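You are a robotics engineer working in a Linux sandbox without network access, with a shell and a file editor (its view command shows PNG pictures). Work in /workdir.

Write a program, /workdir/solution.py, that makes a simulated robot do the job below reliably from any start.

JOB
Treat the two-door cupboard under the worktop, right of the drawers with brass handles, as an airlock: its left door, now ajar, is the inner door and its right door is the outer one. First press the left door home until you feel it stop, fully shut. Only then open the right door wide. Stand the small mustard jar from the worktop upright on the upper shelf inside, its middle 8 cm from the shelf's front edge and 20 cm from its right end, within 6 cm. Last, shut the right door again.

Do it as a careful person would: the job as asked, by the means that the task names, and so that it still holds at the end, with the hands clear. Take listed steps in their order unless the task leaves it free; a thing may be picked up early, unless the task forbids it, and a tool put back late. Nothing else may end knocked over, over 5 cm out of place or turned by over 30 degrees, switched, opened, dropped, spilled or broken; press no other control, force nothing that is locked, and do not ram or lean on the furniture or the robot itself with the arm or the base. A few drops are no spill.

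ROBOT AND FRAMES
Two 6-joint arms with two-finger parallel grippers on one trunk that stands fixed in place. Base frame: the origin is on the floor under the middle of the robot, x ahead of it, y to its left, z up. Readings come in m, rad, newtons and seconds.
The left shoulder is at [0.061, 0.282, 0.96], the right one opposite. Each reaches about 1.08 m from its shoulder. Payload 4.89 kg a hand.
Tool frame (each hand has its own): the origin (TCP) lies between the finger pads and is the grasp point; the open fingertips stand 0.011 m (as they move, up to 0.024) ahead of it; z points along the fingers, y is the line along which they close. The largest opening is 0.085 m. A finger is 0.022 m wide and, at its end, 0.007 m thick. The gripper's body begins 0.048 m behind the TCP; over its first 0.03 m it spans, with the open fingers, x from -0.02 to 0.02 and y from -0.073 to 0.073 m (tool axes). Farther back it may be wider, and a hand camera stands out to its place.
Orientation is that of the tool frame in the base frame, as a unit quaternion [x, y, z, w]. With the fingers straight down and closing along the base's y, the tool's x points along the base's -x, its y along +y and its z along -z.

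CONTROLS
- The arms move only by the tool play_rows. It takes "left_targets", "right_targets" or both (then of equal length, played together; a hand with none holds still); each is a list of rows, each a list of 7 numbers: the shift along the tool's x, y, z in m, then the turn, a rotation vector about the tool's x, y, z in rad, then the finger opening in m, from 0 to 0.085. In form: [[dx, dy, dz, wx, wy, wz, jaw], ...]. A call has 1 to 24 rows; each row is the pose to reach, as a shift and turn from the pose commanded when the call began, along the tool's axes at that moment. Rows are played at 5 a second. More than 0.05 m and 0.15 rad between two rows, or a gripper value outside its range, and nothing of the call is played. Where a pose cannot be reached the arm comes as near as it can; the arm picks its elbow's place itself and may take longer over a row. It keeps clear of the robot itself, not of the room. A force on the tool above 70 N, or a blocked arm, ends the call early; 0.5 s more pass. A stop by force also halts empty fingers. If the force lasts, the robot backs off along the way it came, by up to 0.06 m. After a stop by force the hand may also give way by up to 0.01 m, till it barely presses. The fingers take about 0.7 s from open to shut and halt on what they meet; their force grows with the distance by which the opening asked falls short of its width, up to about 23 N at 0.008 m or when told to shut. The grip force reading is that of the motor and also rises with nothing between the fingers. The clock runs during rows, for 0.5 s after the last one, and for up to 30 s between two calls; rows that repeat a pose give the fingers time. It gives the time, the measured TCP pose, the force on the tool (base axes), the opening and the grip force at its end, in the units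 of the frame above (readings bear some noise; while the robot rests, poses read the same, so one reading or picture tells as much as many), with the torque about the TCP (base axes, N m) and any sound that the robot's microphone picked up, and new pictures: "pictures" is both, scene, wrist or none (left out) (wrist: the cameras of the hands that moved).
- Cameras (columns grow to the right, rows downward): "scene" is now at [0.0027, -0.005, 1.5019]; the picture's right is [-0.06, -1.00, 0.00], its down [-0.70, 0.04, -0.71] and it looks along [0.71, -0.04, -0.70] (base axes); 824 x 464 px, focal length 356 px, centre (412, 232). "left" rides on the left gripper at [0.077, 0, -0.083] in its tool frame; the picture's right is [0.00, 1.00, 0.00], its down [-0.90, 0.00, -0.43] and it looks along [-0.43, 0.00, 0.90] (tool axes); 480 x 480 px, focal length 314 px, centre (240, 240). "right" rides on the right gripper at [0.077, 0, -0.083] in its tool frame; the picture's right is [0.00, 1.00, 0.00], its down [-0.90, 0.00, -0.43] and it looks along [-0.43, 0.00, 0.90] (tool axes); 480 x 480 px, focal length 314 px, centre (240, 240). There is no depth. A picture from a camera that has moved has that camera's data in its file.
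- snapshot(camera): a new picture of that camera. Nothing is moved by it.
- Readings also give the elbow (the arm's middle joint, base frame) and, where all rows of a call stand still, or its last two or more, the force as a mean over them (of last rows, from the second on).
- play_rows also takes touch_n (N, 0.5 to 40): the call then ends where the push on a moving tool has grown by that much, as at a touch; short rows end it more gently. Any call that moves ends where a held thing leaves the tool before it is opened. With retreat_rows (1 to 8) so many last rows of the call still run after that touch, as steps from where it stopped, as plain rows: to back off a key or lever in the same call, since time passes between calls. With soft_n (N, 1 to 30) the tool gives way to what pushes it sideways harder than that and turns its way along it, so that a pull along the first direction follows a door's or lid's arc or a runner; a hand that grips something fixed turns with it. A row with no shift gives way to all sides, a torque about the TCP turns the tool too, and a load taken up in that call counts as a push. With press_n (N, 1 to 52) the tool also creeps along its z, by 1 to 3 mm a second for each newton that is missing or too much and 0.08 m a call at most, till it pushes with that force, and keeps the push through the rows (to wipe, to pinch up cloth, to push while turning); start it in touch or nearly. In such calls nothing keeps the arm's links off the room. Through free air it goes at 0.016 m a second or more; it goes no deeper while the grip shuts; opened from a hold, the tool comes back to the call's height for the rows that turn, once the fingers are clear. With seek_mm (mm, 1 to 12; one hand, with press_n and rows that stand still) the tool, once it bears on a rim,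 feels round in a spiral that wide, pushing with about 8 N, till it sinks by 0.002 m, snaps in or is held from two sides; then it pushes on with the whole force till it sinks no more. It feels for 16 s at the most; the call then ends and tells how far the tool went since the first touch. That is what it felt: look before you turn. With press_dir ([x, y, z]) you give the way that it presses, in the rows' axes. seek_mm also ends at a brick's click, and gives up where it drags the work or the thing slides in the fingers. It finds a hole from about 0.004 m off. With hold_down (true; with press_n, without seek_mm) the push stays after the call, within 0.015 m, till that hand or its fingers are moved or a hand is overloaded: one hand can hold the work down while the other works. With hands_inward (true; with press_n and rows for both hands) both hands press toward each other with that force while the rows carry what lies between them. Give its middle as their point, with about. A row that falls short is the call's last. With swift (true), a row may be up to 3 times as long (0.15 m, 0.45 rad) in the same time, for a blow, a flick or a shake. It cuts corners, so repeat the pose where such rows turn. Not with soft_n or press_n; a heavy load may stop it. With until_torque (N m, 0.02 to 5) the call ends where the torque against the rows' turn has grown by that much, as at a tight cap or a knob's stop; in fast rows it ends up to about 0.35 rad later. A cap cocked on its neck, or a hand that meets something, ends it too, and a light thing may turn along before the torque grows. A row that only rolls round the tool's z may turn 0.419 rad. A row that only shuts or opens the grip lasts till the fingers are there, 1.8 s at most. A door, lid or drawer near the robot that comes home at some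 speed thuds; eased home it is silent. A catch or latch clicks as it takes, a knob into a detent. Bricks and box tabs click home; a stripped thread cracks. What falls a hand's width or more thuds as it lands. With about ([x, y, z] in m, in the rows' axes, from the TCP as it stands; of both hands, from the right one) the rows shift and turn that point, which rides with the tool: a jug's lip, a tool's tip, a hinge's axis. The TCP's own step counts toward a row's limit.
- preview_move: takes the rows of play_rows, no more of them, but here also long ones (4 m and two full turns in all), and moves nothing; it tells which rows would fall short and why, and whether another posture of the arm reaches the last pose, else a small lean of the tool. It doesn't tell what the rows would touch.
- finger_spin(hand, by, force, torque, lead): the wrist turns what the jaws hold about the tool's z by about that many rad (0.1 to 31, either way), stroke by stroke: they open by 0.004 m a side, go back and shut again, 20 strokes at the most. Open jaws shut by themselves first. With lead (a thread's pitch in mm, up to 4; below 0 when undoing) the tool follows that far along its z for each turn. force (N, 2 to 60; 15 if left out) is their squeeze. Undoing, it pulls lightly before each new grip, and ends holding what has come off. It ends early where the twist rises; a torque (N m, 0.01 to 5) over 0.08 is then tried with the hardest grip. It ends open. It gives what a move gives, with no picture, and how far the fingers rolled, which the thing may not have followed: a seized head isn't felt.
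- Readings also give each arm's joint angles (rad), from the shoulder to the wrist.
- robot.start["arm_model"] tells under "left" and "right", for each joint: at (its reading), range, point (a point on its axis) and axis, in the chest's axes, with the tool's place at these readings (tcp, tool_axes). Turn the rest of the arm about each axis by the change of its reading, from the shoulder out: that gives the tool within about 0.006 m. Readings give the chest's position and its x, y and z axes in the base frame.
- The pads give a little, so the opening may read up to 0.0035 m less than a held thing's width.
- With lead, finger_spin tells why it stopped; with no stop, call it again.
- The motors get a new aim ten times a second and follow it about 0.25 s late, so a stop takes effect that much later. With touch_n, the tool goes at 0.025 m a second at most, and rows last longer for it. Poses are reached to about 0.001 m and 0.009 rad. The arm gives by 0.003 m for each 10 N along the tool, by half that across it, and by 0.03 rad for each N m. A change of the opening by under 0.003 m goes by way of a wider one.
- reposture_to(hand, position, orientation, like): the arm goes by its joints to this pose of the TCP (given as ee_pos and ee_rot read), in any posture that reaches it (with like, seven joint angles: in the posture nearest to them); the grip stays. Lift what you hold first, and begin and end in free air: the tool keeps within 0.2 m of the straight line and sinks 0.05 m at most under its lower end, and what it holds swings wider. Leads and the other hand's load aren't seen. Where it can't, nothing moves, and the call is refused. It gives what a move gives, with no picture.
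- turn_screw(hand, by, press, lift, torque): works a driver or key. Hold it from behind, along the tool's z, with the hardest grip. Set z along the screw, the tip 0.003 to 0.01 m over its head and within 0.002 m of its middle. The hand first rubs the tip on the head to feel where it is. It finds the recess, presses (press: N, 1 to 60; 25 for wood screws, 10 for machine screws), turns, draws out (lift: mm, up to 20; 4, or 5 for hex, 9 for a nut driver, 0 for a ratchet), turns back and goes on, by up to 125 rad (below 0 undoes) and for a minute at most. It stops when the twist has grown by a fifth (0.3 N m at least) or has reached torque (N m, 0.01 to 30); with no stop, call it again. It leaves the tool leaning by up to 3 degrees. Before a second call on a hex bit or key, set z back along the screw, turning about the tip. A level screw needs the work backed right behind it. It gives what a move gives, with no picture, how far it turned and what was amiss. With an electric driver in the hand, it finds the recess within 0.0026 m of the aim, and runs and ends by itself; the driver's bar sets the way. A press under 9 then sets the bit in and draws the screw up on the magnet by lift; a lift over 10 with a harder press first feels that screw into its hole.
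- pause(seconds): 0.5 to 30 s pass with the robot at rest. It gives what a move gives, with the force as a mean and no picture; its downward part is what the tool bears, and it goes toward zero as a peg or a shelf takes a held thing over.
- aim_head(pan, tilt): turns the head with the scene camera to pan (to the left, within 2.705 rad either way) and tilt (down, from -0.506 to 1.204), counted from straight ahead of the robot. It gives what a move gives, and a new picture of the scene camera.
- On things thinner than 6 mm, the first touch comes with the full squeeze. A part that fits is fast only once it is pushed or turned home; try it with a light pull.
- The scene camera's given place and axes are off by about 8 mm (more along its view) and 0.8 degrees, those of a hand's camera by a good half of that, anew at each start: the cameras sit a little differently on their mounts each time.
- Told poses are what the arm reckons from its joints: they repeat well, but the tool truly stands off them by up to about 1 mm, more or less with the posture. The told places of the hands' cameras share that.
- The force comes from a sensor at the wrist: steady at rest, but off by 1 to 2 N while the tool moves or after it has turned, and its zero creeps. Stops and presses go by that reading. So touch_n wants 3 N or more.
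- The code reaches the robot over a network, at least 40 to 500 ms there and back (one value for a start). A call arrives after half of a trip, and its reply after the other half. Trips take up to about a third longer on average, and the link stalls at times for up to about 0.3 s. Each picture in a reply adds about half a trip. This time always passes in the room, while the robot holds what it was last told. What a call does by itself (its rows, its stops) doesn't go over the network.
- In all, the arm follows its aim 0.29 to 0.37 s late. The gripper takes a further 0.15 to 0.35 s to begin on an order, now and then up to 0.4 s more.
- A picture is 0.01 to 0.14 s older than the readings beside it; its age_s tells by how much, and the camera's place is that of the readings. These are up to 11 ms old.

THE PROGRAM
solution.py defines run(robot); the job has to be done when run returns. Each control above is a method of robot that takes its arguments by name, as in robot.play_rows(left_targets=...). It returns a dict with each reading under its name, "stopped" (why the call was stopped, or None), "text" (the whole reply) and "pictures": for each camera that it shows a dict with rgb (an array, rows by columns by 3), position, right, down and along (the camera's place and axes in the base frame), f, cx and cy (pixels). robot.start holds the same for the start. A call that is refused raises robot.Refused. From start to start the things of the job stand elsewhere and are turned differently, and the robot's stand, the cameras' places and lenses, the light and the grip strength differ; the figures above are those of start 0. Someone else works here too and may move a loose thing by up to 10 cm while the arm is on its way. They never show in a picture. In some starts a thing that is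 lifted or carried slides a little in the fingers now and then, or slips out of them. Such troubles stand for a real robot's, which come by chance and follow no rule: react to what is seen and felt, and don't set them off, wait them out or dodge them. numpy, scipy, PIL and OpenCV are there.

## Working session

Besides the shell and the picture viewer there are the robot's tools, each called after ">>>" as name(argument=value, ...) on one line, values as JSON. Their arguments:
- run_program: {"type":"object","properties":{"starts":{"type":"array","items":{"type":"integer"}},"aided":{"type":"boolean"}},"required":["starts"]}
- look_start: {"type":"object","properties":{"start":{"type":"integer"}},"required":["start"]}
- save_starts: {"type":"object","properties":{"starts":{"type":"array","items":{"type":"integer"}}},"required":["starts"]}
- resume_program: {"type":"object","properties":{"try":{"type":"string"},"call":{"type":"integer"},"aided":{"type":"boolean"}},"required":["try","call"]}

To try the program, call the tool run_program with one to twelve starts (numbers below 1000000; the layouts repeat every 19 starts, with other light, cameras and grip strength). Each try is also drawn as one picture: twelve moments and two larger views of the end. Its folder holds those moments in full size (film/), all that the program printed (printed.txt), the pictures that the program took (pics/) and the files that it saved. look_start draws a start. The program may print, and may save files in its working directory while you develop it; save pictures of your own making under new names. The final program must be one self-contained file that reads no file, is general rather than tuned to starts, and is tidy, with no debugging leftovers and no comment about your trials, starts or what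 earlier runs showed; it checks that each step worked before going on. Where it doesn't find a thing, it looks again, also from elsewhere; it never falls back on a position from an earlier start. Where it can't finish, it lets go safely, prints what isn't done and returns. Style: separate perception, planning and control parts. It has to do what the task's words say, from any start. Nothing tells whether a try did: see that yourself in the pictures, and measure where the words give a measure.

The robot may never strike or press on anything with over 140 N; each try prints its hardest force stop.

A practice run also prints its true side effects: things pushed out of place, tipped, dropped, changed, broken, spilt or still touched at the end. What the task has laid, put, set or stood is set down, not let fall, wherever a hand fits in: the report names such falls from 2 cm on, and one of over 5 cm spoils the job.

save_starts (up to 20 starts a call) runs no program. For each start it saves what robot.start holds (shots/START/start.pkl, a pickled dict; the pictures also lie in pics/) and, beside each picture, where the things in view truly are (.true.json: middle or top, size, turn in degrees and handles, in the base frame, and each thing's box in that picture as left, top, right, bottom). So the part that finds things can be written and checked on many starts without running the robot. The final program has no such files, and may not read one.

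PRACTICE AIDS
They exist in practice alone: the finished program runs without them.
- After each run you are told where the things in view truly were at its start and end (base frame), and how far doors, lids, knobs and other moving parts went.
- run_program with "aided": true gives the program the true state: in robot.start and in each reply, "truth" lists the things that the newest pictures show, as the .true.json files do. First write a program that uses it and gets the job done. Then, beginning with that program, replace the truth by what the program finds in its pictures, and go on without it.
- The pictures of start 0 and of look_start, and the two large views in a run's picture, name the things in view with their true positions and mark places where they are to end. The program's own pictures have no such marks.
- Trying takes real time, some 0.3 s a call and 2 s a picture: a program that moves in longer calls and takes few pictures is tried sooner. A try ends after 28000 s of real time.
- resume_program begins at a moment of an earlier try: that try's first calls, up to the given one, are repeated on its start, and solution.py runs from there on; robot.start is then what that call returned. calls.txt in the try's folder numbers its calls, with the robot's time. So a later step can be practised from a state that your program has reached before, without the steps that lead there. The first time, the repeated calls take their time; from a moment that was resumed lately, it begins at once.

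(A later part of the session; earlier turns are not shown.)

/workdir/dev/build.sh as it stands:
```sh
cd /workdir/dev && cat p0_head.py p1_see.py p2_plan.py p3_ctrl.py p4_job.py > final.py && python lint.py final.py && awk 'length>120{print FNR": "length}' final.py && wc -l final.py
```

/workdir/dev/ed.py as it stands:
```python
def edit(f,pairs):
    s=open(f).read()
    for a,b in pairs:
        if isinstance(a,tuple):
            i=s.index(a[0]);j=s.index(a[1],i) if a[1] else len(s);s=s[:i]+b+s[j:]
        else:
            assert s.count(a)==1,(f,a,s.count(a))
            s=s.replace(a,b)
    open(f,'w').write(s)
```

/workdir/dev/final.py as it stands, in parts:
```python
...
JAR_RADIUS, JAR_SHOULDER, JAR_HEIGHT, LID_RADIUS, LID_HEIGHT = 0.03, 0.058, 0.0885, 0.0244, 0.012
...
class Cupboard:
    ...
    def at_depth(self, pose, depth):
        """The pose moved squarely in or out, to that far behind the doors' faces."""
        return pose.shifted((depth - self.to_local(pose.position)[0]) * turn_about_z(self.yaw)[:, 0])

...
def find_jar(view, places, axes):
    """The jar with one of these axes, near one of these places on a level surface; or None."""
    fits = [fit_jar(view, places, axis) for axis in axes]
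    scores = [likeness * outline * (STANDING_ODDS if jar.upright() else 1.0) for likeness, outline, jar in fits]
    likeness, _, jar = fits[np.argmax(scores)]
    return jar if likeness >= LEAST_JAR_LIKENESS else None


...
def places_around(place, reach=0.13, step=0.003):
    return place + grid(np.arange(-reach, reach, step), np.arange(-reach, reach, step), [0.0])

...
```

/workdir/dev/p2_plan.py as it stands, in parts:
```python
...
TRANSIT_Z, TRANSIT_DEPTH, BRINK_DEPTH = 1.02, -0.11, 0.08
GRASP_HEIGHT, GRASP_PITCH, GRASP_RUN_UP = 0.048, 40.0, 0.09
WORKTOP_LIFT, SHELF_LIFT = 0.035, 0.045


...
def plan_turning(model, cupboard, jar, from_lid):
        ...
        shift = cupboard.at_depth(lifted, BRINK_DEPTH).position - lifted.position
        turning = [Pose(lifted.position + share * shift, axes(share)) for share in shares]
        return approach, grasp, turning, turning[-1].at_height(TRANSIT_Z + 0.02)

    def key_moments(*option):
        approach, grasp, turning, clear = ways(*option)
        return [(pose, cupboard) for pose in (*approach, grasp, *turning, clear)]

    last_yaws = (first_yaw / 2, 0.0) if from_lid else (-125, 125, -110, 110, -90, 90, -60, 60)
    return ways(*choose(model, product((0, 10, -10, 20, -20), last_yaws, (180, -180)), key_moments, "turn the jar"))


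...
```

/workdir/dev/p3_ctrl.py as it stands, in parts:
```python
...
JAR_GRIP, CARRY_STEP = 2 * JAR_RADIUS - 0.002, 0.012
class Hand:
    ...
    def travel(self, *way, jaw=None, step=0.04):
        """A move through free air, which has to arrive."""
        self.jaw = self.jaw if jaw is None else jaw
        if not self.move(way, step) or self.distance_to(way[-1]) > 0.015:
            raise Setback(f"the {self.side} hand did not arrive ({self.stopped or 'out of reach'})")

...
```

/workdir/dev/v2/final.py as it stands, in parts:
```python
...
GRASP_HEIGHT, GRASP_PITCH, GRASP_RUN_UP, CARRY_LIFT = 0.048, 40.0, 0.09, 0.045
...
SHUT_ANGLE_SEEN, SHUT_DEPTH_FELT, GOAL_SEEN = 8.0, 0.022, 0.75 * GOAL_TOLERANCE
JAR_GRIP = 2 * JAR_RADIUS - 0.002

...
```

```bash
cd /workdir/dev; cat p4_job.py; cat rep2.py; tail -60 ../runs/017_start18/log.txt
```

```text
# --------------------------------------------------------------------------------------
# The job: its steps in their order, each one checked, and tried again after a setback.
# --------------------------------------------------------------------------------------

REST = {"left": Pose(np.array([0.44, 0.48, 1.12]), tool_axes(-20, 65)),
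        "right": Pose(np.array([0.44, -0.27, 1.12]), tool_axes(30, 65))}
VIEWPOINTS = ((0.15, 0.8, (0.0, 0.0, 0.0)), (0.3, 0.7, (0.08, -0.12, 0.04)), (0.0, 0.9, (0.08, 0.1, 0.04)))
SHUT_ANGLE_SEEN, SHUT_DEPTH_FELT, GOAL_SEEN = 8.0, 0.022, 0.75 * GOAL_TOLERANCE


class Job:
    def __init__(self, robot):
        self.robot = robot
        self.left, self.right = Hand(robot, "left"), Hand(robot, "right")
        self.cupboard = None
        self.jar_left_worktop = False

    # Looking round

    def overviews(self, *hands):
        """Pictures from the head and these hands, each time from another place."""
        for pan, tilt, shift in VIEWPOINTS:
            for hand in hands:
                hand.travel(REST[hand.side].shifted(shift), jaw=OPEN)
            self.robot.aim_head(pan=pan, tilt=tilt)
            yield [View(self.robot.snapshot(camera="scene")["pictures"]["scene"])] + [hand.look() for hand in hands]

    def views_inside(self):
        """Pictures of the open cupboard from the left hand, each time from another height."""
        before, _, _ = plan_shelving(self.left.model, self.cupboard)
        self.left.travel(before.at_height(TRANSIT_Z), jaw=OPEN)
        for pose in plan_looks_inside(self.cupboard, before):
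            self.left.travel(pose)
            yield self.left.look()

    def survey(self):
        for views in self.overviews(self.left, self.right):
            self.cupboard = find_cupboard(views)
            if self.cupboard is not None:
                return
        raise Setback("no pair of doors with the left one ajar is in sight")

    def review_door(self, side):
        """Takes the door's angle from new pictures."""
        angle = find_door_angle(next(self.overviews(self.left, self.right)), self.cupboard, side)
        self.cupboard = self.cupboard.swung(side, angle if angle > SHUT_ANGLE_SEEN else 0.0)

    def measure_shelf(self):
        views = []
        for view in self.views_inside():
            views.append(view)
            measured = find_shelf(views, self.cupboard) if len(views) > 1 else None
            if measured is not None:
                self.cupboard = measured
                self.withdraw(self.left)
                return
        raise Setback("its front edge is not in sight")

    def locate_jar(self):
        """The jar: sighted from afar, then confirmed from close by."""
        if self.jar_left_worktop:
            for view in self.views_inside():
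                jar = self.look_closely(find_jar(view, shelf_places(self.cupboard), STANDING), STANDING)
                if jar is not None:
                    return jar
            self.withdraw(self.left)
        for views in self.overviews(self.left):
            for axes, view in product((STANDING, LYING), views):
                jar = self.look_closely(find_jar(view, worktop_places(self.cupboard), axes), STANDING + LYING)
                if jar is not None:
                    return jar
        raise Setback("the jar is not to be found within reach")

    def look_closely(self, jar, axes):
        """The sighted jar as seen from just above it, following it if it is moved; or None."""
        for _ in range(3):
            if jar is None:
                break
            sighting = jar
            try:
                pose = plan_close_look(self.left.model, self.cupboard, sighting)
            except Setback:
                break
            self.left.travel(pose, jaw=OPEN)
            jar = find_jar(self.left.look(), places_around(sighting.place), axes)
            if jar is not None and np.linalg.norm(jar.place - sighting.place) < 0.04:
                return jar
        return None

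    # The doors

    def press_home(self, hand, side):
        """Pushes the door shut with the fingertips until they feel it stop."""
        cupboard, ajar = self.cupboard, self.cupboard.door_angle(side)
        pose = plan_push(hand.model, cupboard, side)
        ready = pose(ajar, gap=0.04)
        hand.travel(ready.at_height(TRANSIT_Z), ready, jaw=SHUT)
        stopped = (hand.feel_towards(*map(pose, sweep(ajar, min(ajar, NEARLY_SHUT_ANGLE), 5)), force=12, step=0.02)
                   or hand.feel_towards(pose(0.0), pose(0.0, gap=-0.035), force=12, step=0.0015))
        depth = cupboard.to_local(hand.pose.position)[0] + fingertip_lead(hand.pose.axes, cupboard.yaw)
        self.withdraw(hand, backing=0.07)
        if not stopped or depth < -SHUT_DEPTH_FELT:
            self.review_door(side)
            raise Setback("the door was not felt to stop at its frame")
        self.cupboard = cupboard.swung(side, 0.0).moved(depth, 0.0)

    def shut_left_door(self):
        self.press_home(self.left, LEFT)
        self.rest(self.left)
        for pose in plan_looks_at_doors(self.cupboard):
            self.right.travel(pose, jaw=OPEN)
            sharpened = sharpen_cupboard([self.right.look()], self.cupboard)
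            if sharpened is not None:
                self.cupboard = sharpened
                return
        self.review_door(LEFT)
        raise Setback("the doors are not seen to be shut")

    def pull_handle(self):
        """Opens the right door by its handle, far enough to be taken by its top edge."""
        hand, ajar = self.right, self.cupboard.right_angle
        pose = plan_pull(hand.model, self.cupboard)
        ready = pose(ajar).backed(0.1)
        hand.travel(ready.at_height(hand.pose.position[2]), ready, pose(ajar).backed(0.04), jaw=0.055)
        hand.feel_towards(pose(ajar), force=8)
        hand.set_jaw(SHUT, soft_n=4)
        if hand.holds(BAR_THICKNESS):
            hand.move(map(pose, sweep(ajar, HANDLE_ANGLE)), soft_n=8)
        pulled = hand.holds(BAR_THICKNESS) and hand.distance_to(pose(HANDLE_ANGLE)) < 0.03
        hand.set_jaw(0.05)
        self.withdraw(hand, backing=0.06)
        if not pulled:
            self.review_door(RIGHT)
            raise Setback("the door did not come along with its handle")
        self.cupboard = self.cupboard.swung(RIGHT, HANDLE_ANGLE)

    def swing_by_edge(self, target):
        """Guides the right door by its top edge to that angle; a pinch at the end shows that it came."""
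        hand, cupboard = self.right, self.cupboard
        astride = edge_pose(cupboard, cupboard.right_angle)
        hand.travel(astride.at_height(TRANSIT_Z), astride.shifted(0.05 * UP), jaw=OPEN)
        swung = False
        if not hand.feel_towards(astride, force=6):
            hand.set_jaw(0.03)
            hand.move([edge_pose(cupboard, angle) for angle in sweep(cupboard.right_angle, target, 3)], soft_n=10)
            hand.set_jaw(SHUT, soft_n=4)
            swung = hand.holds(DOOR_THICKNESS) and hand.distance_to(edge_pose(cupboard, target)) < 0.03
            hand.set_jaw(0.05)
        self.withdraw(hand)
        if not swung:
            self.review_door(RIGHT)
            raise Setback("the door did not come along with its top edge")
        self.cupboard = cupboard.swung(RIGHT, target)

    def open_right_door(self):
        if self.cupboard.right_angle < HANDOVER_ANGLE:
            self.pull_handle()
        self.swing_by_edge(WIDE_ANGLE)

    def shut_right_door(self):
        if self.cupboard.right_angle > HANDLE_ANGLE:
            self.swing_by_edge(HANDOVER_ANGLE)
        self.press_home(self.right, RIGHT)
        self.review_door(RIGHT)
        if self.cupboard.right_angle > 0.0:
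            raise Setback("the door is not seen to be shut")

    # The jar

    def choose_turning(self, jar):
        """The hand that can stand the lying jar up, or else one that can lay it round; and its plan."""
        for from_lid, hand in product((True, False), (self.left, self.right)):
            with suppress(Setback):
                return hand, plan_turning(hand.model, self.cupboard, jar, from_lid)
        raise Setback("the jar lies where neither hand can take it")

    def turn_jar(self, jar):
        hand, (approach, grasp, turning, clear) = self.choose_turning(jar)
        self.rest(self.left, self.right)
        grip_jar(hand, grasp.shifted(approach_jar(hand, jar, *approach)))
        carry(hand, *turning)
        set_down(hand)
        hand.travel(clear)
        self.rest(hand)

    def standing_jar(self):
        """The jar, stood up again if it has fallen over."""
        for _ in range(3):
            jar = self.locate_jar()
            if jar.upright():
                return jar
            self.turn_jar(jar)
        raise Setback("the jar is not yet seen standing again")

    def pick_up(self, jar):
        hand = self.left
        grasp = plan_grasp(hand.model, self.cupboard, jar)
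        if abs(approach_jar(hand, jar, grasp.backed(GRASP_RUN_UP)) @ grasp.axes[:, 1]) > 0.008:
            raise Setback("the jar is not in line with the fingers")
        grip_jar(hand, grasp)
        carry(hand, grasp.shifted(WORKTOP_LIFT * UP))

    def at_goal(self, jar):
        return jar is not None and np.linalg.norm(jar.place - self.cupboard.goal()) < GOAL_SEEN

    def shelve_jar(self):
        hand, cupboard = self.left, self.cupboard
        before, over, down = plan_shelving(hand.model, cupboard)
        jar = self.standing_jar()
        if not self.at_goal(jar):
            self.pick_up(jar)
            if hand.pose.position[2] > WORKTOP_Z:
                outside = before.at_height(hand.pose.position[2])
                carry(hand, cupboard.at_depth(outside, BRINK_DEPTH))
                self.jar_left_worktop = True
                hand.travel(outside, before, over)
            else:
                carry(hand, over)
            set_down(hand)
            hand.travel(down.backed(GRASP_RUN_UP), step=0.02)
            if not self.at_goal(find_jar(hand.look(), shelf_places(cupboard), STANDING)):
                raise Setback("the jar is not seen standing at its place")
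        self.withdraw(hand)
        self.rest(hand)

    # Getting clear

    def withdraw(self, hand, backing=0.0):
        backed = hand.pose.backed(backing)
        hand.travel(backed, *way_out(self.cupboard, backed))

    @staticmethod
    def rest(*hands):
        for hand in hands:
            hand.unwind()
            hand.travel(REST[hand.side], jaw=OPEN)

    def let_go(self):
        """After a setback: sets a held jar down on the nearest surface, and takes both hands clear."""
        if self.cupboard is None:
            return
        for hand in (self.left, self.right):
            if hand.jaw == SHUT and hand.opening > LID_RADIUS:
                hand.travel(*way_to_support(self.cupboard, hand.pose), step=0.03)
                set_down(hand)
            if hand.pose.position[2] < TRANSIT_Z - 0.01:
                hand.set_jaw(OPEN)
                self.withdraw(hand, backing=0.07)
            self.rest(hand)


def run(robot):
    job = Job(robot)
    steps = [("find the cupboard", job.survey, 2),
             ("press the left door home", job.shut_left_door, 3),
             ("open the right door wide", job.open_right_door, 3),
             ("find the upper shelf", job.measure_shelf, 2),
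             ("stand the jar on the shelf", job.shelve_jar, 6),
             ("shut the right door", job.shut_right_door, 3)]

    def attempt(name, action):
        try:
            action()
        except (Setback, robot.Refused) as setback:
            print(f"Trying to {name}: {setback}.")
            return False
        return True

    for done, (name, step, tries) in enumerate(steps):
        while not attempt(name, step):
            tries -= 1
            clear = any(attempt("get clear", job.let_go) for _ in range(2))
            if tries == 0 or not clear:
                print("Not done:", "; ".join(name for name, _, _ in steps[done:]) + ".")
                return
    print("Done: the jar stands on the upper shelf and both doors are shut.")
import sys,glob,json,cv2,numpy as np
import final as F
from data import stand,tool
def load(f):
    p=json.load(open(f[:-4]+'.json'));p['rgb']=cv2.imread(f)[...,::-1];return p
runs=sorted(sum([glob.glob(f'/workdir/runs/{a}_start*') for a in sys.argv[1:]],[]))
tiles=[]
for r in runs:
    n=int(r.split('start')[-1]);X,Y=stand(n);goal=np.array([X+0.117,Y-0.3985+0.219,0.52])
    fs=sorted(glob.glob(r+'/pics/*_left.png'));v=F.View(load(fs[1]));s,_=F.camera_correction(v,tool(v))
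    low=[f for f in fs if json.load(open(f[:-4]+'.json'))['position'][2]<0.7]
    p=load(low[-1]);T=tool(F.View(p));v=F.View(p,T.axes@s);foot=F.find_jar(v,F.places_around(goal))
    hand=T.position+0.09*T.axes[:,2]
    print(n,n%19,'seen',None if foot is None else (1000*(foot-goal)[:2]).round(),'hand',(1000*(hand-goal)[:2]+[3,0]).round(),'|',[l[:90] for l in open(r+'/printed.txt').read().strip().split('\n') if not l.startswith('Done')])
    im=np.ascontiguousarray(p['rgb'][...,::-1]);a=np.linspace(0,2*np.pi,60)
    cv2.polylines(im,[v.project(goal+0.06*np.c_[np.cos(a),np.sin(a),0*a]).astype(np.int32)],True,(0,255,0),2)
    im=cv2.resize(im,(240,240),interpolation=cv2.INTER_AREA);cv2.putText(im,str(n),(4,18),0,0.6,(0,255,0),2);tiles.append(im)
while len(tiles)%6: tiles.append(np.zeros((240,240,3),np.uint8))
cv2.imwrite('/workdir/dev/sheet.png',np.vstack([np.hstack(tiles[i:i+6]) for i in range(0,len(tiles),6)]))
  # find 36 [0.   0.01 1.5 ] (array([-3., 14.,  0.]), array([ 0.64, -0.77,  0.  ]))
   l 162.5 [0.7689, 0.131, 1.0718] [0.9, 0.3, 0.6] 0.0853 0.229 
  # find 37 [0.66 0.13 1.12] (array([-4., -0.,  0.]), array([ 0.64, -0.77,  0.  ]))
   l 169.7 [0.44, 0.4791, 1.1213] [1.7, 1.3, 0.5] 0.0853 -1.093 
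   r 170.8 [0.4401, -0.2706, 1.1201] [2.5, -0.4, 0.4] 0.0853 -0.593 
   l 177.4 [0.8198, 0.1691, 1.0184] [2.1, -0.5, 1.0] 0.0853 0.429 
   l 182.3 [0.8212, 0.169, 1.0016] [2.3, -4.2, -1.0] 0.0853 2.419 
  # find 1 [0.82 0.17 1.12] (array([3., 0., 0.]), array([ 0.64, -0.77,  0.  ]))
   l 188.1 [0.8686, 0.1216, 0.937] [-0.3, -0.7, 0.0] 0.0853 2.487 
   l 190.5 [0.8685, 0.1217, 0.9372] [-0.2, 0.0, -0.2] 0.0587 2.487 
   l 193.2 [0.8601, 0.1199, 0.985] [0.0, -0.1, -0.4] 0.0 2.075 stopped in row 10 (left hand): the held thing left the tool; the comma
SETBACK the left hand did not arrive (stopped in row 10 (left hand): the held thing left the tool; the commanded pose is now the measured one)
   l 195.3 [0.8598, 0.1199, 0.9848] [0.1, -0.2, -0.5] 0.085 2.077 
   l 197.0 [0.842, 0.166, 1.0339] [-0.3, 0.2, -0.3] 0.085 1.997 
   l 198.4 [0.842, 0.1658, 1.0342] [0.7, 0.5, 0.2] 0.085 1.784 
   l 203.7 [0.4398, 0.479, 1.1184] [-0.8, 5.8, 1.6] 0.085 -1.096 
   r 204.8 [0.4397, -0.2695, 1.1197] [2.4, -0.5, 0.4] 0.0853 -0.611 
   l 205.9 [0.4398, 0.4808, 1.1194] [-1.4, 5.5, 1.2] 0.085 -1.098 
  # find 1 [0.   0.01 1.5 ] None
  # find 1 [0.34 0.51 1.16] (array([  9., 557.,  15.]), array([0., 0., 1.]))
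   l 212.8 [0.7732, 0.6686, 1.0701] [-1.7, 4.2, 0.9] 0.085 -0.55 
  # find 37 [0.67 0.67 1.12] None
  # find 36 [0.   0.01 1.5 ] (array([ 2., 15.,  1.]), array([ 0.5 , -0.87,  0.  ]))
   l 223.2 [0.7651, 0.1282, 1.0697] [-1.6, 4.8, 1.3] 0.085 0.23 
  # find 37 [0.66 0.12 1.12] (array([-8.,  0.,  1.]), array([ 0.64, -0.77,  0.  ]))
   l 230.4 [0.4395, 0.4791, 1.1202] [-1.7, 5.8, 1.8] 0.085 -1.096 
   r 231.5 [0.4402, -0.2705, 1.1198] [2.1, -0.7, 0.7] 0.0853 -0.604 
   l 238.1 [0.8099, 0.1682, 1.0194] [-0.2, 4.1, 0.9] 0.085 0.428 
   l 243.0 [0.8097, 0.1682, 1.0012] [-0.1, -0.4, 0.1] 0.085 2.426 
  # find 1 [0.81 0.17 1.12] (array([2., 1., 1.]), array([ 0.64, -0.77,  0.  ]))
   l 248.9 [0.8603, 0.1196, 0.9371] [0.1, -0.3, -0.4] 0.085 2.496 
   l 251.4 [0.8602, 0.1195, 0.9375] [0.3, -0.4, -0.4] 0.058 2.492 
   l 255.5 [0.8574, 0.1191, 0.983] [0.3, 1.6, -2.8] 0.058 1.1 
   l 259.6 [0.8575, 0.119, 0.9414] [0.0, -0.1, -1.5] 0.058 1.103 stopped in row 16 (left hand): the force on the tool changed by as muc
   l 261.4 [0.8575, 0.1189, 0.9414] [-0.2, 0.0, 0.2] 0.0853 1.103 
   l 262.9 [0.8572, 0.1203, 1.04] [0.1, -0.6, 0.3] 0.0853 1.103 
   l 267.4 [0.4418, 0.4815, 1.1206] [-1.2, 3.7, 1.5] 0.0853 -1.103 
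   l 268.5 [0.4397, 0.4801, 1.1204] [-0.9, 3.9, 1.4] 0.0853 -1.094 
  # find 1 [0.   0.01 1.5 ] None
  # find 1 [0.34 0.51 1.16] (array([ 26., 561.,  14.]), array([0., 0., 1.]))
   l 274.4 [0.7813, 0.6729, 1.0689] [-1.3, 2.5, 1.5] 0.0853 -0.546 
  # find 37 [0.68 0.67 1.12] None
  # find 36 [0.   0.01 1.5 ] (array([-20.,  16.,   0.]), array([-0., -1.,  0.]))
   l 284.7 [0.7354, 0.1279, 1.0716] [-1.5, 3.4, 1.5] 0.0853 0.243 
  # find 37 [0.63 0.12 1.12] (array([-4., -3.,  0.]), array([-0.34, -0.94,  0.  ]))
   l 291.1 [0.4405, 0.4798, 1.118] [-0.6, 4.0, 1.6] 0.0853 -1.093 
   r 292.2 [0.4401, -0.2705, 1.1198] [2.4, -0.1, 0.4] 0.0853 -0.604 
   l 297.9 [0.8138, 0.0463, 1.0206] [-3.1, 2.0, 1.3] 0.0853 0.846 
   l 303.2 [0.8145, 0.0468, 1.0005] [-1.5, 7.4, 2.1] 0.0853 -1.34 
  # find 1 [0.79 0.05 1.11] (array([-1.,  2.,  0.]), array([-0.34, -0.94,  0.  ]))
   l 308.7 [0.8507, 0.1073, 0.9368] [-0.3, 0.1, -0.1] 0.0853 -1.475 
   l 311.0 [0.8506, 0.1072, 0.9369] [0.1, 0.3, -0.1] 0.0598 -1.475 
   l 313.5 [0.8485, 0.1036, 0.984] [-0.2, -0.2, -0.5] 0.0 -1.196 stopped in row 9 (left hand): the held thing left the tool; the comman
SETBACK the left hand did not arrive (stopped in row 9 (left hand): the held thing left the tool; the commanded pose is now the measured one)
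   l 315.4 [0.8486, 0.1036, 0.9838] [0.2, -0.5, -0.4] 0.0853 -1.196 
   l 317.1 [0.8215, 0.061, 1.0324] [-0.5, -0.2, -0.2] 0.0853 -1.108 
   l 321.0 [0.4388, 0.4789, 1.1183] [0.7, -4.1, 0.1] 0.0853 -1.096 
   r 322.1 [0.4402, -0.27, 1.1198] [2.0, -0.6, 0.4] 0.0853 -0.602 
   l 323.2 [0.4398, 0.48, 1.1206] [0.8, -3.8, 0.0] 0.0853 -1.098 
   l 324.8 [0.4396, 0.4803, 1.119] [0.7, -3.7, 0.4] 0.0853 -1.107 
```

```bash
cd /workdir/dev; python - <<'E'
from ed import edit
edit('p2_plan.py',[("(-125, 125, -110, 110, -90, 90, -60, 60)","(-125, 125, -110, 110, -90, 90)")])
edit('rep2.py',[("foot=F.find_jar(v,F.places_around(goal))","jar=F.find_jar(v,F.places_around(goal),F.STANDING);foot=None if jar is None else jar.place")])
E
sh build.sh; cp final.py ../solution.py; wc -l ../solution.py; md5sum ../solution.py
```

```text
unused ['_', '__init__', 'run']
undefined []
1069 final.py
1069 ../solution.py
33beeea34adaecd640f877f242e7505c  ../solution.py
```

>>> run_program(starts=[3017,3003,3006,2002,37])

```text
start 3017: the program ran to its end; ended at 193 s after 68 calls; force stops 0; side effects: none; picture: runs/018_start3017/film.png
truly, at the start (base frame, m): left crockery cupboard door middle [0.575, 0.458, 0.511], turned to 20.0 degrees (shut 0.0, open 108.0); right crockery cupboard door middle [0.644, 0.051, 0.511], turned to 0.0 degrees (shut 0.0, open 108.0); mustard jar middle [0.793, 0.303, 0.943], turned 93.0 degrees; lid middle [0.793, 0.303, 0.983], turned 93.0 degrees; wire hook hanger middle [0.748, -0.249, 0.945], turned -90.0 degrees; radish sprout middle [0.781, -0.31, 0.967], turned -68.0 degrees; cress sprig middle [0.789, -0.332, 0.966], turned 171.0 degrees; pak choi leaf middle [0.743, -0.389, 0.957], turned 76.0 degrees
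truly, at the end (base frame, m): left crockery cupboard door middle [0.644, 0.449, 0.511], turned to -0.0 degrees (shut 0.0, open 108.0); right crockery cupboard door middle [0.644, 0.051, 0.511], turned to -0.0 degrees (shut 0.0, open 108.0); wire hook hanger middle [0.748, -0.249, 0.945], turned -90.0 degrees; pak choi leaf middle [0.743, -0.389, 0.957], turned 76.0 degrees; cress leaf middle [0.752, -0.352, 0.953], turned -53.0 degrees; radish sprout middle [0.754, -0.396, 0.972], turned -169.0 degrees; pak choi leaf middle [0.753, -0.41, 0.965], turned -164.0 degrees; cress sprig middle [0.763, -0.373, 0.949], turned -80.0 degrees; cress sprig middle [0.774, -0.399, 0.982], turned 50.0 degrees; lettuce leaf middle [0.782, -0.351, 0.967], turned 70.0 degrees; radish sprout middle [0.781, -0.31, 0.967], turned -68.0 degrees; cress leaf middle [0.768, -0.389, 0.957], turned -144.0 degrees; cress leaf middle [0.776, -0.339, 0.943], turned -116.0 degrees; cress sprig middle [0.789, -0.332, 0.966], turned 171.0 degrees; cress sprig middle [0.781, -0.379, 0.96], turned -90.0 degrees; cress leaf middle [0.775, -0.418, 0.98], turned -160.0 degrees
truly, parts that move: left crockery cupboard door turns from 0 (shut) to 108 (open) degrees: 20 at the start, -0 to 20 on the way, -0 at the end; right crockery cupboard door turns from 0 (shut) to 108 (open) degrees: 0 at the start, 0 to 97.5 on the way, -0 at the end
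Done: the jar stands on the upper shelf and both doors are shut.

start 3003: the program ran to its end; ended at 177 s after 68 calls; force stops 0; side effects: none; picture: runs/018_start3003/film.png
truly, at the start (base frame, m): left crockery cupboard door middle [0.625, 0.408, 0.511], turned to 20.0 degrees (shut 0.0, open 108.0); right crockery cupboard door middle [0.694, 0.001, 0.511], turned to 0.0 degrees (shut 0.0, open 108.0); mustard jar middle [0.794, 0.264, 0.943], turned -113.0 degrees; lid middle [0.794, 0.264, 0.983], turned -113.0 degrees
truly, at the end (base frame, m): left crockery cupboard door middle [0.694, 0.399, 0.511], turned to -0.0 degrees (shut 0.0, open 108.0); right crockery cupboard door middle [0.694, 0.001, 0.511], turned to -0.0 degrees (shut 0.0, open 108.0); wire hook hanger middle [0.798, -0.299, 0.945], turned -90.0 degrees; pak choi leaf middle [0.793, -0.439, 0.957], turned 76.0 degrees; cress leaf middle [0.802, -0.402, 0.953], turned -53.0 degrees; radish sprout middle [0.804, -0.446, 0.972], turned -169.0 degrees; radish sprout middle [0.831, -0.36, 0.967], turned -68.0 degrees; pak choi leaf middle [0.803, -0.46, 0.965], turned -164.0 degrees; cress sprig middle [0.813, -0.423, 0.949], turned -80.0 degrees; lettuce leaf middle [0.832, -0.401, 0.967], turned 70.0 degrees; cress sprig middle [0.839, -0.382, 0.966], turned 171.0 degrees; cress sprig middle [0.824, -0.449, 0.982], turned 50.0 degrees; cress sprig middle [0.831, -0.429, 0.96], turned -90.0 degrees
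truly, parts that move: left crockery cupboard door turns from 0 (shut) to 108 (open) degrees: 20 at the start, -0 to 20 on the way, -0 at the end; right crockery cupboard door turns from 0 (shut) to 108 (open) degrees: 0 at the start, 0 to 97.7 on the way, -0 at the end
Done: the jar stands on the upper shelf and both doors are shut.

start 3006: the program ran to its end; ended at 169 s after 68 calls; force stops 0; side effects: none; picture: runs/018_start3006/film.png
truly, at the start (base frame, m): left crockery cupboard door middle [0.625, 0.408, 0.511], turned to 20.0 degrees (shut 0.0, open 108.0); right crockery cupboard door middle [0.694, 0.001, 0.511], turned to 0.0 degrees (shut 0.0, open 108.0); mustard jar middle [0.899, 0.159, 0.943], turned 33.0 degrees; lid middle [0.899, 0.159, 0.983], turned 33.0 degrees
truly, at the end (base frame, m): left crockery cupboard door middle [0.694, 0.399, 0.511], turned to -0.0 degrees (shut 0.0, open 108.0); right crockery cupboard door middle [0.694, 0.001, 0.511], turned to -0.0 degrees (shut 0.0, open 108.0); wire hook hanger middle [0.798, -0.299, 0.945], turned -90.0 degrees; pak choi leaf middle [0.793, -0.439, 0.957], turned 76.0 degrees; cress leaf middle [0.802, -0.402, 0.953], turned -53.0 degrees; radish sprout middle [0.831, -0.36, 0.967], turned -68.0 degrees; pak choi leaf middle [0.803, -0.46, 0.965], turned -164.0 degrees; lettuce leaf middle [0.832, -0.401, 0.967], turned 70.0 degrees; cress leaf middle [0.826, -0.389, 0.943], turned -116.0 degrees; cress sprig middle [0.839, -0.382, 0.966], turned 171.0 degrees; cress sprig middle [0.824, -0.449, 0.982], turned 50.0 degrees
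truly, parts that move: left crockery cupboard door turns from 0 (shut) to 108 (open) degrees: 20 at the start, -0 to 20 on the way, -0 at the end; right crockery cupboard door turns from 0 (shut) to 108 (open) degrees: 0 at the start, 0 to 98.2 on the way, -0 at the end
Done: the jar stands on the upper shelf and both doors are shut.

start 2002: the program ran to its end; ended at 175 s after 69 calls; force stops 0; side effects: none; picture: runs/018_start2002/film.png
truly, at the start (base frame, m): left crockery cupboard door middle [0.725, 0.358, 0.511], turned to 20.0 degrees (shut 0.0, open 108.0); right crockery cupboard door middle [0.794, -0.049, 0.511], turned to 0.0 degrees (shut 0.0, open 108.0); mustard jar middle [0.989, 0.262, 0.943], turned -22.0 degrees; wire hook hanger middle [0.898, -0.35, 0.945], turned -90.0 degrees; lid middle [0.989, 0.262, 0.983], turned -22.0 degrees
truly, at the end (base frame, m): left crockery cupboard door middle [0.794, 0.349, 0.511], turned to -0.0 degrees (shut 0.0, open 108.0); right crockery cupboard door middle [0.794, -0.049, 0.511], turned to -0.0 degrees (shut 0.0, open 108.0)
truly, parts that move: left crockery cupboard door turns from 0 (shut) to 108 (open) degrees: 20 at the start, -0 to 20 on the way, -0 at the end; right crockery cupboard door turns from 0 (shut) to 108 (open) degrees: 0 at the start, 0 to 98.2 on the way, -0 at the end; kitchen scale tare button slides from 0 (shut) to 2 (open) mm: -0 at the start, -0 to -0 on the way, -0 at the end
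Done: the jar stands on the upper shelf and both doors are shut.

start 37: the program ran to its end; ended at 173 s after 68 calls; force stops 0; side effects: none; picture: runs/018_start37/film.png
truly, at the start (base frame, m): left crockery cupboard door middle [0.725, 0.308, 0.511], turned to 20.0 degrees (shut 0.0, open 108.0); right crockery cupboard door middle [0.794, -0.099, 0.511], turned to 0.0 degrees (shut 0.0, open 108.0); mustard jar middle [0.893, 0.099, 0.943], turned 41.0 degrees; top crockery cupboard shelf top [1.082, 0.1, 0.52], turned -90.0 degrees; wire hook hanger middle [0.898, -0.4, 0.945], turned -90.0 degrees; lid middle [0.893, 0.099, 0.983], turned 41.0 degrees
truly, at the end (base frame, m): left crockery cupboard door middle [0.794, 0.299, 0.511], turned to -0.0 degrees (shut 0.0, open 108.0); right crockery cupboard door middle [0.794, -0.099, 0.511], turned to -0.0 degrees (shut 0.0, open 108.0)
truly, parts that move: left crockery cupboard door turns from 0 (shut) to 108 (open) degrees: 20 at the start, -0 to 20 on the way, -0 at the end; right crockery cupboard door turns from 0 (shut) to 108 (open) degrees: 0 at the start, 0 to 98 on the way, -0 at the end
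Done: the jar stands on the upper shelf and both doors are shut.
```

```bash
cd /workdir; md5sum solution.py dev/final.py dev/v2/final.py; for r in runs/018_*; do echo "== $r: $(cat $r/printed.txt | tr '\n' ' ')"; grep -c "left the tool" $r/calls.txt; done; echo; sed -n 38,50p runs/018_start3017/calls.txt | cut -c1-200; echo; sed -n 38,50p runs/014_start3017/calls.txt | cut -c1-200
```

```text
33beeea34adaecd640f877f242e7505c  solution.py
33beeea34adaecd640f877f242e7505c  dev/final.py
9d8a83a975f304caeaff7b34876ae6e3  dev/v2/final.py
== runs/018_start2002: Done: the jar stands on the upper shelf and both doors are shut. 
0
== runs/018_start3003: Done: the jar stands on the upper shelf and both doors are shut. 
0
== runs/018_start3006: Done: the jar stands on the upper shelf and both doors are shut. 
0
== runs/018_start3017: Done: the jar stands on the upper shelf and both doors are shut. 
0
== runs/018_start37: Done: the jar stands on the upper shelf and both doors are shut. 
0

38 101.7 s snapshot
39 106.3 s play_rows
40 106.7 s snapshot
41 112.0 s play_rows
42 114.5 s play_rows
43 116.3 s play_rows
44 121.5 s play_rows
45 127.0 s play_rows
46 131.3 s play_rows
47 132.9 s play_rows
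48 135.0 s play_rows
49 135.3 s snapshot
50 140.0 s play_rows

38 101.8 s snapshot
39 105.3 s play_rows
40 105.6 s snapshot
41 110.9 s play_rows
42 113.3 s play_rows
43 115.0 s play_rows
44 118.0 s play_rows
45 120.2 s play_rows
46 122.1 s play_rows
47 125.1 s play_rows
48 126.5 s aim_head
49 127.1 s snapshot
50 127.8 s snapshot
```

```bash
cd /workdir/dev; grep -n "LIFT\|CARRY_STEP\|BRINK_DEPTH" v2/final.py; echo ----; sed -n '/def pick_up/,/# Getting clear/p' v2/final.py; sed -n '/def way_to_support/,/^# ---/p' v2/final.py; echo ---- v3; grep -n "LIFT\|CARRY_STEP\|BRINK_DEPTH\|carry(" final.py
```

```text
366:TRANSIT_Z, TRANSIT_DEPTH, BRINK_DEPTH = 1.02, -0.11, 0.04
367:GRASP_HEIGHT, GRASP_PITCH, GRASP_RUN_UP, CARRY_LIFT = 0.048, 40.0, 0.09, 0.045
556:        return [(pose, cupboard) for pose in (grasp.backed(GRASP_RUN_UP), grasp, grasp.shifted(CARRY_LIFT * UP))]
566:        over = down.shifted(CARRY_LIFT * UP)
591:    over = cupboard.at_depth(up, BRINK_DEPTH)
592:    return [out, up, over, over.at_height(WORKTOP_Z + GRASP_HEIGHT + CARRY_LIFT)]
847:        hand.travel(grasp.shifted(CARRY_LIFT * UP), step=0.02)
857:        if not hand.feel_towards(hand.pose.shifted(-(CARRY_LIFT + 0.02) * UP), force=4, step=0.003):
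872:                hand.travel(*[cupboard.at_depth(pose, BRINK_DEPTH) for pose in (hand.pose, outside)], step=0.03)
----
    def pick_up(self, foot):
        hand = self.left
        grasp = plan_grasp(hand.model, self.cupboard, foot)
        hand.travel(grasp.backed(GRASP_RUN_UP), jaw=OPEN)
        seen = find_jar(hand.look(), places_around(foot))
        if seen is None or abs((seen - foot) @ grasp.axes[:, 1]) > 0.008 or np.linalg.norm(seen - foot) > 0.03:
            raise Setback("the jar is no longer where it was seen")
        if hand.feel_towards(grasp, force=5):
            raise Setback("the fingers met something on their way round the jar")
        hand.set_jaw(SHUT)
        self.check_grip()
        hand.travel(grasp.shifted(CARRY_LIFT * UP), step=0.02)
        self.check_grip()

    def check_grip(self):
        if not self.left.holds(JAR_GRIP):
            raise Setback("the jar is not held by its body")

    def set_down(self):
        """Lowers the held jar until it is felt to stand, and lets go."""
        hand = self.left
        if not hand.feel_towards(hand.pose.shifted(-(CARRY_LIFT + 0.02) * UP), force=4, step=0.003):
            raise Setback("the jar was not felt to come down on anything")
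        hand.set_jaw(OPEN)

    def at_goal(self, foot):
        return foot is not None and np.linalg.norm(foot - self.cupboard.goal()) < GOAL_SEEN

    def shelve_jar(self):
        hand, cupboard = self.left, self.cupboard
        before, over, down = plan_shelving(hand.model, cupboard)
        foot = self.locate_jar()
        if not self.at_goal(foot):
            self.pick_up(foot)
            if hand.pose.position[2] > WORKTOP_Z:
                outside = before.at_height(hand.pose.position[2])
                hand.travel(*[cupboard.at_depth(pose, BRINK_DEPTH) for pose in (hand.pose, outside)], step=0.03)
                self.check_grip()
                self.jar_left_worktop = True
                hand.travel(outside, before, over)
            else:
                hand.travel(over, step=0.02)
            self.set_down()
            hand.travel(down.backed(GRASP_RUN_UP), step=0.02)
            if not self.at_goal(find_jar(hand.look(), shelf_places(cupboard))):
                raise Setback("the jar is not seen standing at its place")
        self.withdraw(hand)
        hand.travel(REST["left"])

    # Getting clear
def way_to_support(cupboard, pose):
    """Takes a held jar from over the floor to over the worktop; over a surface, it stays."""
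    depth, z = cupboard.to_local(pose.position)[[0, 2]]
    if depth > (0.01 if z > WORKTOP_Z else cupboard.shelf_setback + JAR_RADIUS):
        return [pose]
    out, up = way_out(cupboard, pose)
    over = cupboard.at_depth(up, BRINK_DEPTH)
    return [out, up, over, over.at_height(WORKTOP_Z + GRASP_HEIGHT + CARRY_LIFT)]


# --------------------------------------------------------------------------------------
---- v3
415:TRANSIT_Z, TRANSIT_DEPTH, BRINK_DEPTH = 1.02, -0.11, 0.08
417:WORKTOP_LIFT, SHELF_LIFT = 0.035, 0.045
606:        return [(pose, cupboard) for pose in (grasp.backed(GRASP_RUN_UP), grasp, grasp.shifted(WORKTOP_LIFT * UP))]
629:        ready, lifted = grasp.backed(GRASP_RUN_UP), grasp.at_height(WORKTOP_Z + GRASP_HEIGHT + WORKTOP_LIFT)
631:        shift = cupboard.at_depth(lifted, BRINK_DEPTH).position - lifted.position
647:        over = down.shifted(SHELF_LIFT * UP)
672:    over = cupboard.at_depth(up, BRINK_DEPTH)
673:    return [out, up, over, over.at_height(WORKTOP_Z + GRASP_HEIGHT + SHELF_LIFT)]
682:JAR_GRIP, CARRY_STEP = 2 * JAR_RADIUS - 0.002, 0.012
781:def carry(hand, *way):
783:    hand.travel(*way, step=CARRY_STEP)
789:    if not hand.feel_towards(hand.pose.shifted(-(SHELF_LIFT + 0.02) * UP), force=4, step=0.003):
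974:        carry(hand, *turning)
994:        carry(hand, grasp.shifted(WORKTOP_LIFT * UP))
1007:                carry(hand, cupboard.at_depth(outside, BRINK_DEPTH))
1011:                carry(hand, over)
```

```bash
cd /workdir/dev; python - <<'E'
from ed import edit
edit('p2_plan.py',[
 ("TRANSIT_Z, TRANSIT_DEPTH, BRINK_DEPTH = 1.02, -0.11, 0.08","TRANSIT_Z, TRANSIT_DEPTH, BRINK_DEPTH, TURNING_DEPTH = 1.02, -0.11, 0.04, 0.08"),
 ("GRASP_HEIGHT, GRASP_PITCH, GRASP_RUN_UP = 0.048, 40.0, 0.09\nWORKTOP_LIFT, SHELF_LIFT = 0.035, 0.045\n","GRASP_HEIGHT, GRASP_PITCH, GRASP_RUN_UP, CARRY_LIFT = 0.048, 40.0, 0.09, 0.045\n"),
 ("shift = cupboard.at_depth(lifted, BRINK_DEPTH)","shift = cupboard.at_depth(lifted, TURNING_DEPTH)"),
])
edit('p3_ctrl.py',[
 ("JAR_GRIP, CARRY_STEP = 2 * JAR_RADIUS - 0.002, 0.012","JAR_GRIP = 2 * JAR_RADIUS - 0.002"),
 ('''def carry(hand, *way):
    """Moves the held jar gently, low over the surface."""
    hand.travel(*way, step=CARRY_STEP)
''','''def carry(hand, *way, step=0.02):
    """Moves the held jar, and makes sure that it came along."""
    hand.travel(*way, step=step)
'''),
])
edit('p4_job.py',[
 ("carry(hand, cupboard.at_depth(outside, BRINK_DEPTH))","carry(hand, *[cupboard.at_depth(pose, BRINK_DEPTH) for pose in (hand.pose, outside)], step=0.03)"),
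])
E
sed -i 's/WORKTOP_LIFT/CARRY_LIFT/g; s/SHELF_LIFT/CARRY_LIFT/g' p2_plan.py p3_ctrl.py p4_job.py
sh build.sh; grep -n "LIFT\|CARRY_STEP\|BRINK_DEPTH\|TURNING_DEPTH\|carry(" final.py; awk 'length>120' final.py | wc -l; cp final.py ../solution.py; md5sum ../solution.py
```

```text
unused ['_', '__init__', 'run']
undefined []
1068 final.py
415:TRANSIT_Z, TRANSIT_DEPTH, BRINK_DEPTH, TURNING_DEPTH = 1.02, -0.11, 0.04, 0.08
416:GRASP_HEIGHT, GRASP_PITCH, GRASP_RUN_UP, CARRY_LIFT = 0.048, 40.0, 0.09, 0.045
605:        return [(pose, cupboard) for pose in (grasp.backed(GRASP_RUN_UP), grasp, grasp.shifted(CARRY_LIFT * UP))]
628:        ready, lifted = grasp.backed(GRASP_RUN_UP), grasp.at_height(WORKTOP_Z + GRASP_HEIGHT + CARRY_LIFT)
630:        shift = cupboard.at_depth(lifted, TURNING_DEPTH).position - lifted.position
646:        over = down.shifted(CARRY_LIFT * UP)
671:    over = cupboard.at_depth(up, BRINK_DEPTH)
672:    return [out, up, over, over.at_height(WORKTOP_Z + GRASP_HEIGHT + CARRY_LIFT)]
780:def carry(hand, *way, step=0.02):
788:    if not hand.feel_towards(hand.pose.shifted(-(CARRY_LIFT + 0.02) * UP), force=4, step=0.003):
973:        carry(hand, *turning)
993:        carry(hand, grasp.shifted(CARRY_LIFT * UP))
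1006:                carry(hand, *[cupboard.at_depth(pose, BRINK_DEPTH) for pose in (hand.pose, outside)], step=0.03)
1010:                carry(hand, over)
0
7a6ac6263a1c8b69c6df22d6f3694f9d  ../solution.py
```

>>> run_program(starts=[3017,3003,3006,2002,37])

```text
start 3017: the program ran to its end; ended at 189 s after 68 calls; force stops 0; side effects: none; picture: runs/019_start3017/film.png
truly, at the start (base frame, m): left crockery cupboard door middle [0.575, 0.458, 0.511], turned to 20.0 degrees (shut 0.0, open 108.0); right crockery cupboard door middle [0.644, 0.051, 0.511], turned to 0.0 degrees (shut 0.0, open 108.0); mustard jar middle [0.793, 0.303, 0.943], turned 93.0 degrees; lid middle [0.793, 0.303, 0.983], turned 93.0 degrees; wire hook hanger middle [0.748, -0.249, 0.945], turned -90.0 degrees; radish sprout middle [0.781, -0.31, 0.967], turned -68.0 degrees; cress sprig middle [0.789, -0.332, 0.966], turned 171.0 degrees; pak choi leaf middle [0.743, -0.389, 0.957], turned 76.0 degrees
truly, at the end (base frame, m): left crockery cupboard door middle [0.644, 0.449, 0.511], turned to -0.0 degrees (shut 0.0, open 108.0); right crockery cupboard door middle [0.644, 0.051, 0.511], turned to -0.0 degrees (shut 0.0, open 108.0); wire hook hanger middle [0.748, -0.249, 0.945], turned -90.0 degrees; pak choi leaf middle [0.743, -0.389, 0.957], turned 76.0 degrees; cress leaf middle [0.752, -0.352, 0.953], turned -53.0 degrees; radish sprout middle [0.754, -0.396, 0.972], turned -169.0 degrees; pak choi leaf middle [0.753, -0.41, 0.965], turned -164.0 degrees; cress sprig middle [0.763, -0.373, 0.949], turned -80.0 degrees; lettuce leaf middle [0.782, -0.351, 0.967], turned 70.0 degrees; cress sprig middle [0.774, -0.399, 0.982], turned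 50.0 degrees; radish sprout middle [0.781, -0.31, 0.967], turned -68.0 degrees; cress leaf middle [0.768, -0.389, 0.957], turned -144.0 degrees; cress leaf middle [0.776, -0.339, 0.943], turned -116.0 degrees; cress sprig middle [0.789, -0.332, 0.966], turned 171.0 degrees; cress sprig middle [0.781, -0.379, 0.96], turned -90.0 degrees; cress leaf middle [0.775, -0.418, 0.98], turned -160.0 degrees
truly, parts that move: left crockery cupboard door turns from 0 (shut) to 108 (open) degrees: 20 at the start, -0 to 20 on the way, -0 at the end; right crockery cupboard door turns from 0 (shut) to 108 (open) degrees: 0 at the start, 0 to 97.6 on the way, -0 at the end
Done: the jar stands on the upper shelf and both doors are shut.

start 3003: the program ran to its end; ended at 171 s after 68 calls; force stops 0; side effects: none; picture: runs/019_start3003/film.png
truly, at the start (base frame, m): left crockery cupboard door middle [0.625, 0.408, 0.511], turned to 20.0 degrees (shut 0.0, open 108.0); right crockery cupboard door middle [0.694, 0.001, 0.511], turned to 0.0 degrees (shut 0.0, open 108.0); mustard jar middle [0.794, 0.264, 0.943], turned -113.0 degrees; lid middle [0.794, 0.264, 0.983], turned -113.0 degrees
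truly, at the end (base frame, m): left crockery cupboard door middle [0.694, 0.399, 0.511], turned to -0.0 degrees (shut 0.0, open 108.0); right crockery cupboard door middle [0.694, 0.001, 0.511], turned to -0.0 degrees (shut 0.0, open 108.0); wire hook hanger middle [0.798, -0.299, 0.945], turned -90.0 degrees; pak choi leaf middle [0.793, -0.439, 0.957], turned 76.0 degrees; cress leaf middle [0.802, -0.402, 0.953], turned -53.0 degrees; radish sprout middle [0.804, -0.446, 0.972], turned -169.0 degrees; radish sprout middle [0.831, -0.36, 0.967], turned -68.0 degrees; pak choi leaf middle [0.803, -0.46, 0.965], turned -164.0 degrees; cress sprig middle [0.813, -0.423, 0.949], turned -80.0 degrees; lettuce leaf middle [0.832, -0.401, 0.967], turned 70.0 degrees; cress leaf middle [0.826, -0.389, 0.943], turned -116.0 degrees; cress sprig middle [0.839, -0.382, 0.966], turned 171.0 degrees; cress sprig middle [0.824, -0.449, 0.982], turned 50.0 degrees; cress sprig middle [0.831, -0.429, 0.96], turned -90.0 degrees
truly, parts that move: left crockery cupboard door turns from 0 (shut) to 108 (open) degrees: 20 at the start, -0 to 20 on the way, -0 at the end; right crockery cupboard door turns from 0 (shut) to 108 (open) degrees: 0 at the start, 0 to 97.7 on the way, -0 at the end
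Done: the jar stands on the upper shelf and both doors are shut.

start 3006: the program ran to its end; ended at 166 s after 68 calls; force stops 0; side effects: none; picture: runs/019_start3006/film.png
truly, at the start (base frame, m): left crockery cupboard door middle [0.625, 0.408, 0.511], turned to 20.0 degrees (shut 0.0, open 108.0); right crockery cupboard door middle [0.694, 0.001, 0.511], turned to 0.0 degrees (shut 0.0, open 108.0); mustard jar middle [0.899, 0.159, 0.943], turned 33.0 degrees; lid middle [0.899, 0.159, 0.983], turned 33.0 degrees
truly, at the end (base frame, m): left crockery cupboard door middle [0.694, 0.399, 0.511], turned to -0.0 degrees (shut 0.0, open 108.0); right crockery cupboard door middle [0.694, 0.001, 0.511], turned to -0.0 degrees (shut 0.0, open 108.0); wire hook hanger middle [0.798, -0.299, 0.945], turned -90.0 degrees; pak choi leaf middle [0.793, -0.439, 0.957], turned 76.0 degrees; cress leaf middle [0.802, -0.402, 0.953], turned -53.0 degrees; radish sprout middle [0.831, -0.36, 0.967], turned -68.0 degrees; pak choi leaf middle [0.803, -0.46, 0.965], turned -164.0 degrees; cress sprig middle [0.813, -0.423, 0.949], turned -80.0 degrees; lettuce leaf middle [0.832, -0.401, 0.967], turned 70.0 degrees; cress leaf middle [0.826, -0.389, 0.943], turned -116.0 degrees; cress sprig middle [0.839, -0.382, 0.966], turned 171.0 degrees; cress sprig middle [0.824, -0.449, 0.982], turned 50.0 degrees; cress sprig middle [0.831, -0.429, 0.96], turned -90.0 degrees
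truly, parts that move: left crockery cupboard door turns from 0 (shut) to 108 (open) degrees: 20 at the start, -0 to 20 on the way, -0 at the end; right crockery cupboard door turns from 0 (shut) to 108 (open) degrees: 0 at the start, 0 to 98.2 on the way, -0 at the end
Done: the jar stands on the upper shelf and both doors are shut.

start 2002: the program ran to its end; ended at 167 s after 68 calls; force stops 0; side effects: none; picture: runs/019_start2002/film.png
truly, at the start (base frame, m): left crockery cupboard door middle [0.725, 0.358, 0.511], turned to 20.0 degrees (shut 0.0, open 108.0); right crockery cupboard door middle [0.794, -0.049, 0.511], turned to 0.0 degrees (shut 0.0, open 108.0); mustard jar middle [0.989, 0.262, 0.943], turned -22.0 degrees; wire hook hanger middle [0.898, -0.35, 0.945], turned -90.0 degrees; lid middle [0.989, 0.262, 0.983], turned -22.0 degrees
truly, at the end (base frame, m): left crockery cupboard door middle [0.794, 0.349, 0.511], turned to 0.0 degrees (shut 0.0, open 108.0); right crockery cupboard door middle [0.794, -0.049, 0.511], turned to -0.0 degrees (shut 0.0, open 108.0)
truly, parts that move: left crockery cupboard door turns from 0 (shut) to 108 (open) degrees: 20 at the start, -0 to 20 on the way, 0 at the end; right crockery cupboard door turns from 0 (shut) to 108 (open) degrees: 0 at the start, 0 to 97.9 on the way, -0 at the end; kitchen scale tare button slides from 0 (shut) to 2 (open) mm: -0 at the start, -0 to -0 on the way, -0 at the end
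Done: the jar stands on the upper shelf and both doors are shut.

start 37: the program ran to its end; ended at 172 s after 68 calls; force stops 0; side effects: none; picture: runs/019_start37/film.png
truly, at the start (base frame, m): left crockery cupboard door middle [0.725, 0.308, 0.511], turned to 20.0 degrees (shut 0.0, open 108.0); right crockery cupboard door middle [0.794, -0.099, 0.511], turned to 0.0 degrees (shut 0.0, open 108.0); mustard jar middle [0.893, 0.099, 0.943], turned 41.0 degrees; top crockery cupboard shelf top [1.082, 0.1, 0.52], turned -90.0 degrees; wire hook hanger middle [0.898, -0.4, 0.945], turned -90.0 degrees; lid middle [0.893, 0.099, 0.983], turned 41.0 degrees
truly, at the end (base frame, m): left crockery cupboard door middle [0.794, 0.299, 0.511], turned to -0.0 degrees (shut 0.0, open 108.0); right crockery cupboard door middle [0.794, -0.099, 0.511], turned to -0.0 degrees (shut 0.0, open 108.0)
truly, parts that move: left crockery cupboard door turns from 0 (shut) to 108 (open) degrees: 20 at the start, -0 to 20 on the way, -0 at the end; right crockery cupboard door turns from 0 (shut) to 108 (open) degrees: 0 at the start, 0 to 98.2 on the way, -0 at the end
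Done: the jar stands on the upper shelf and both doors are shut.
```

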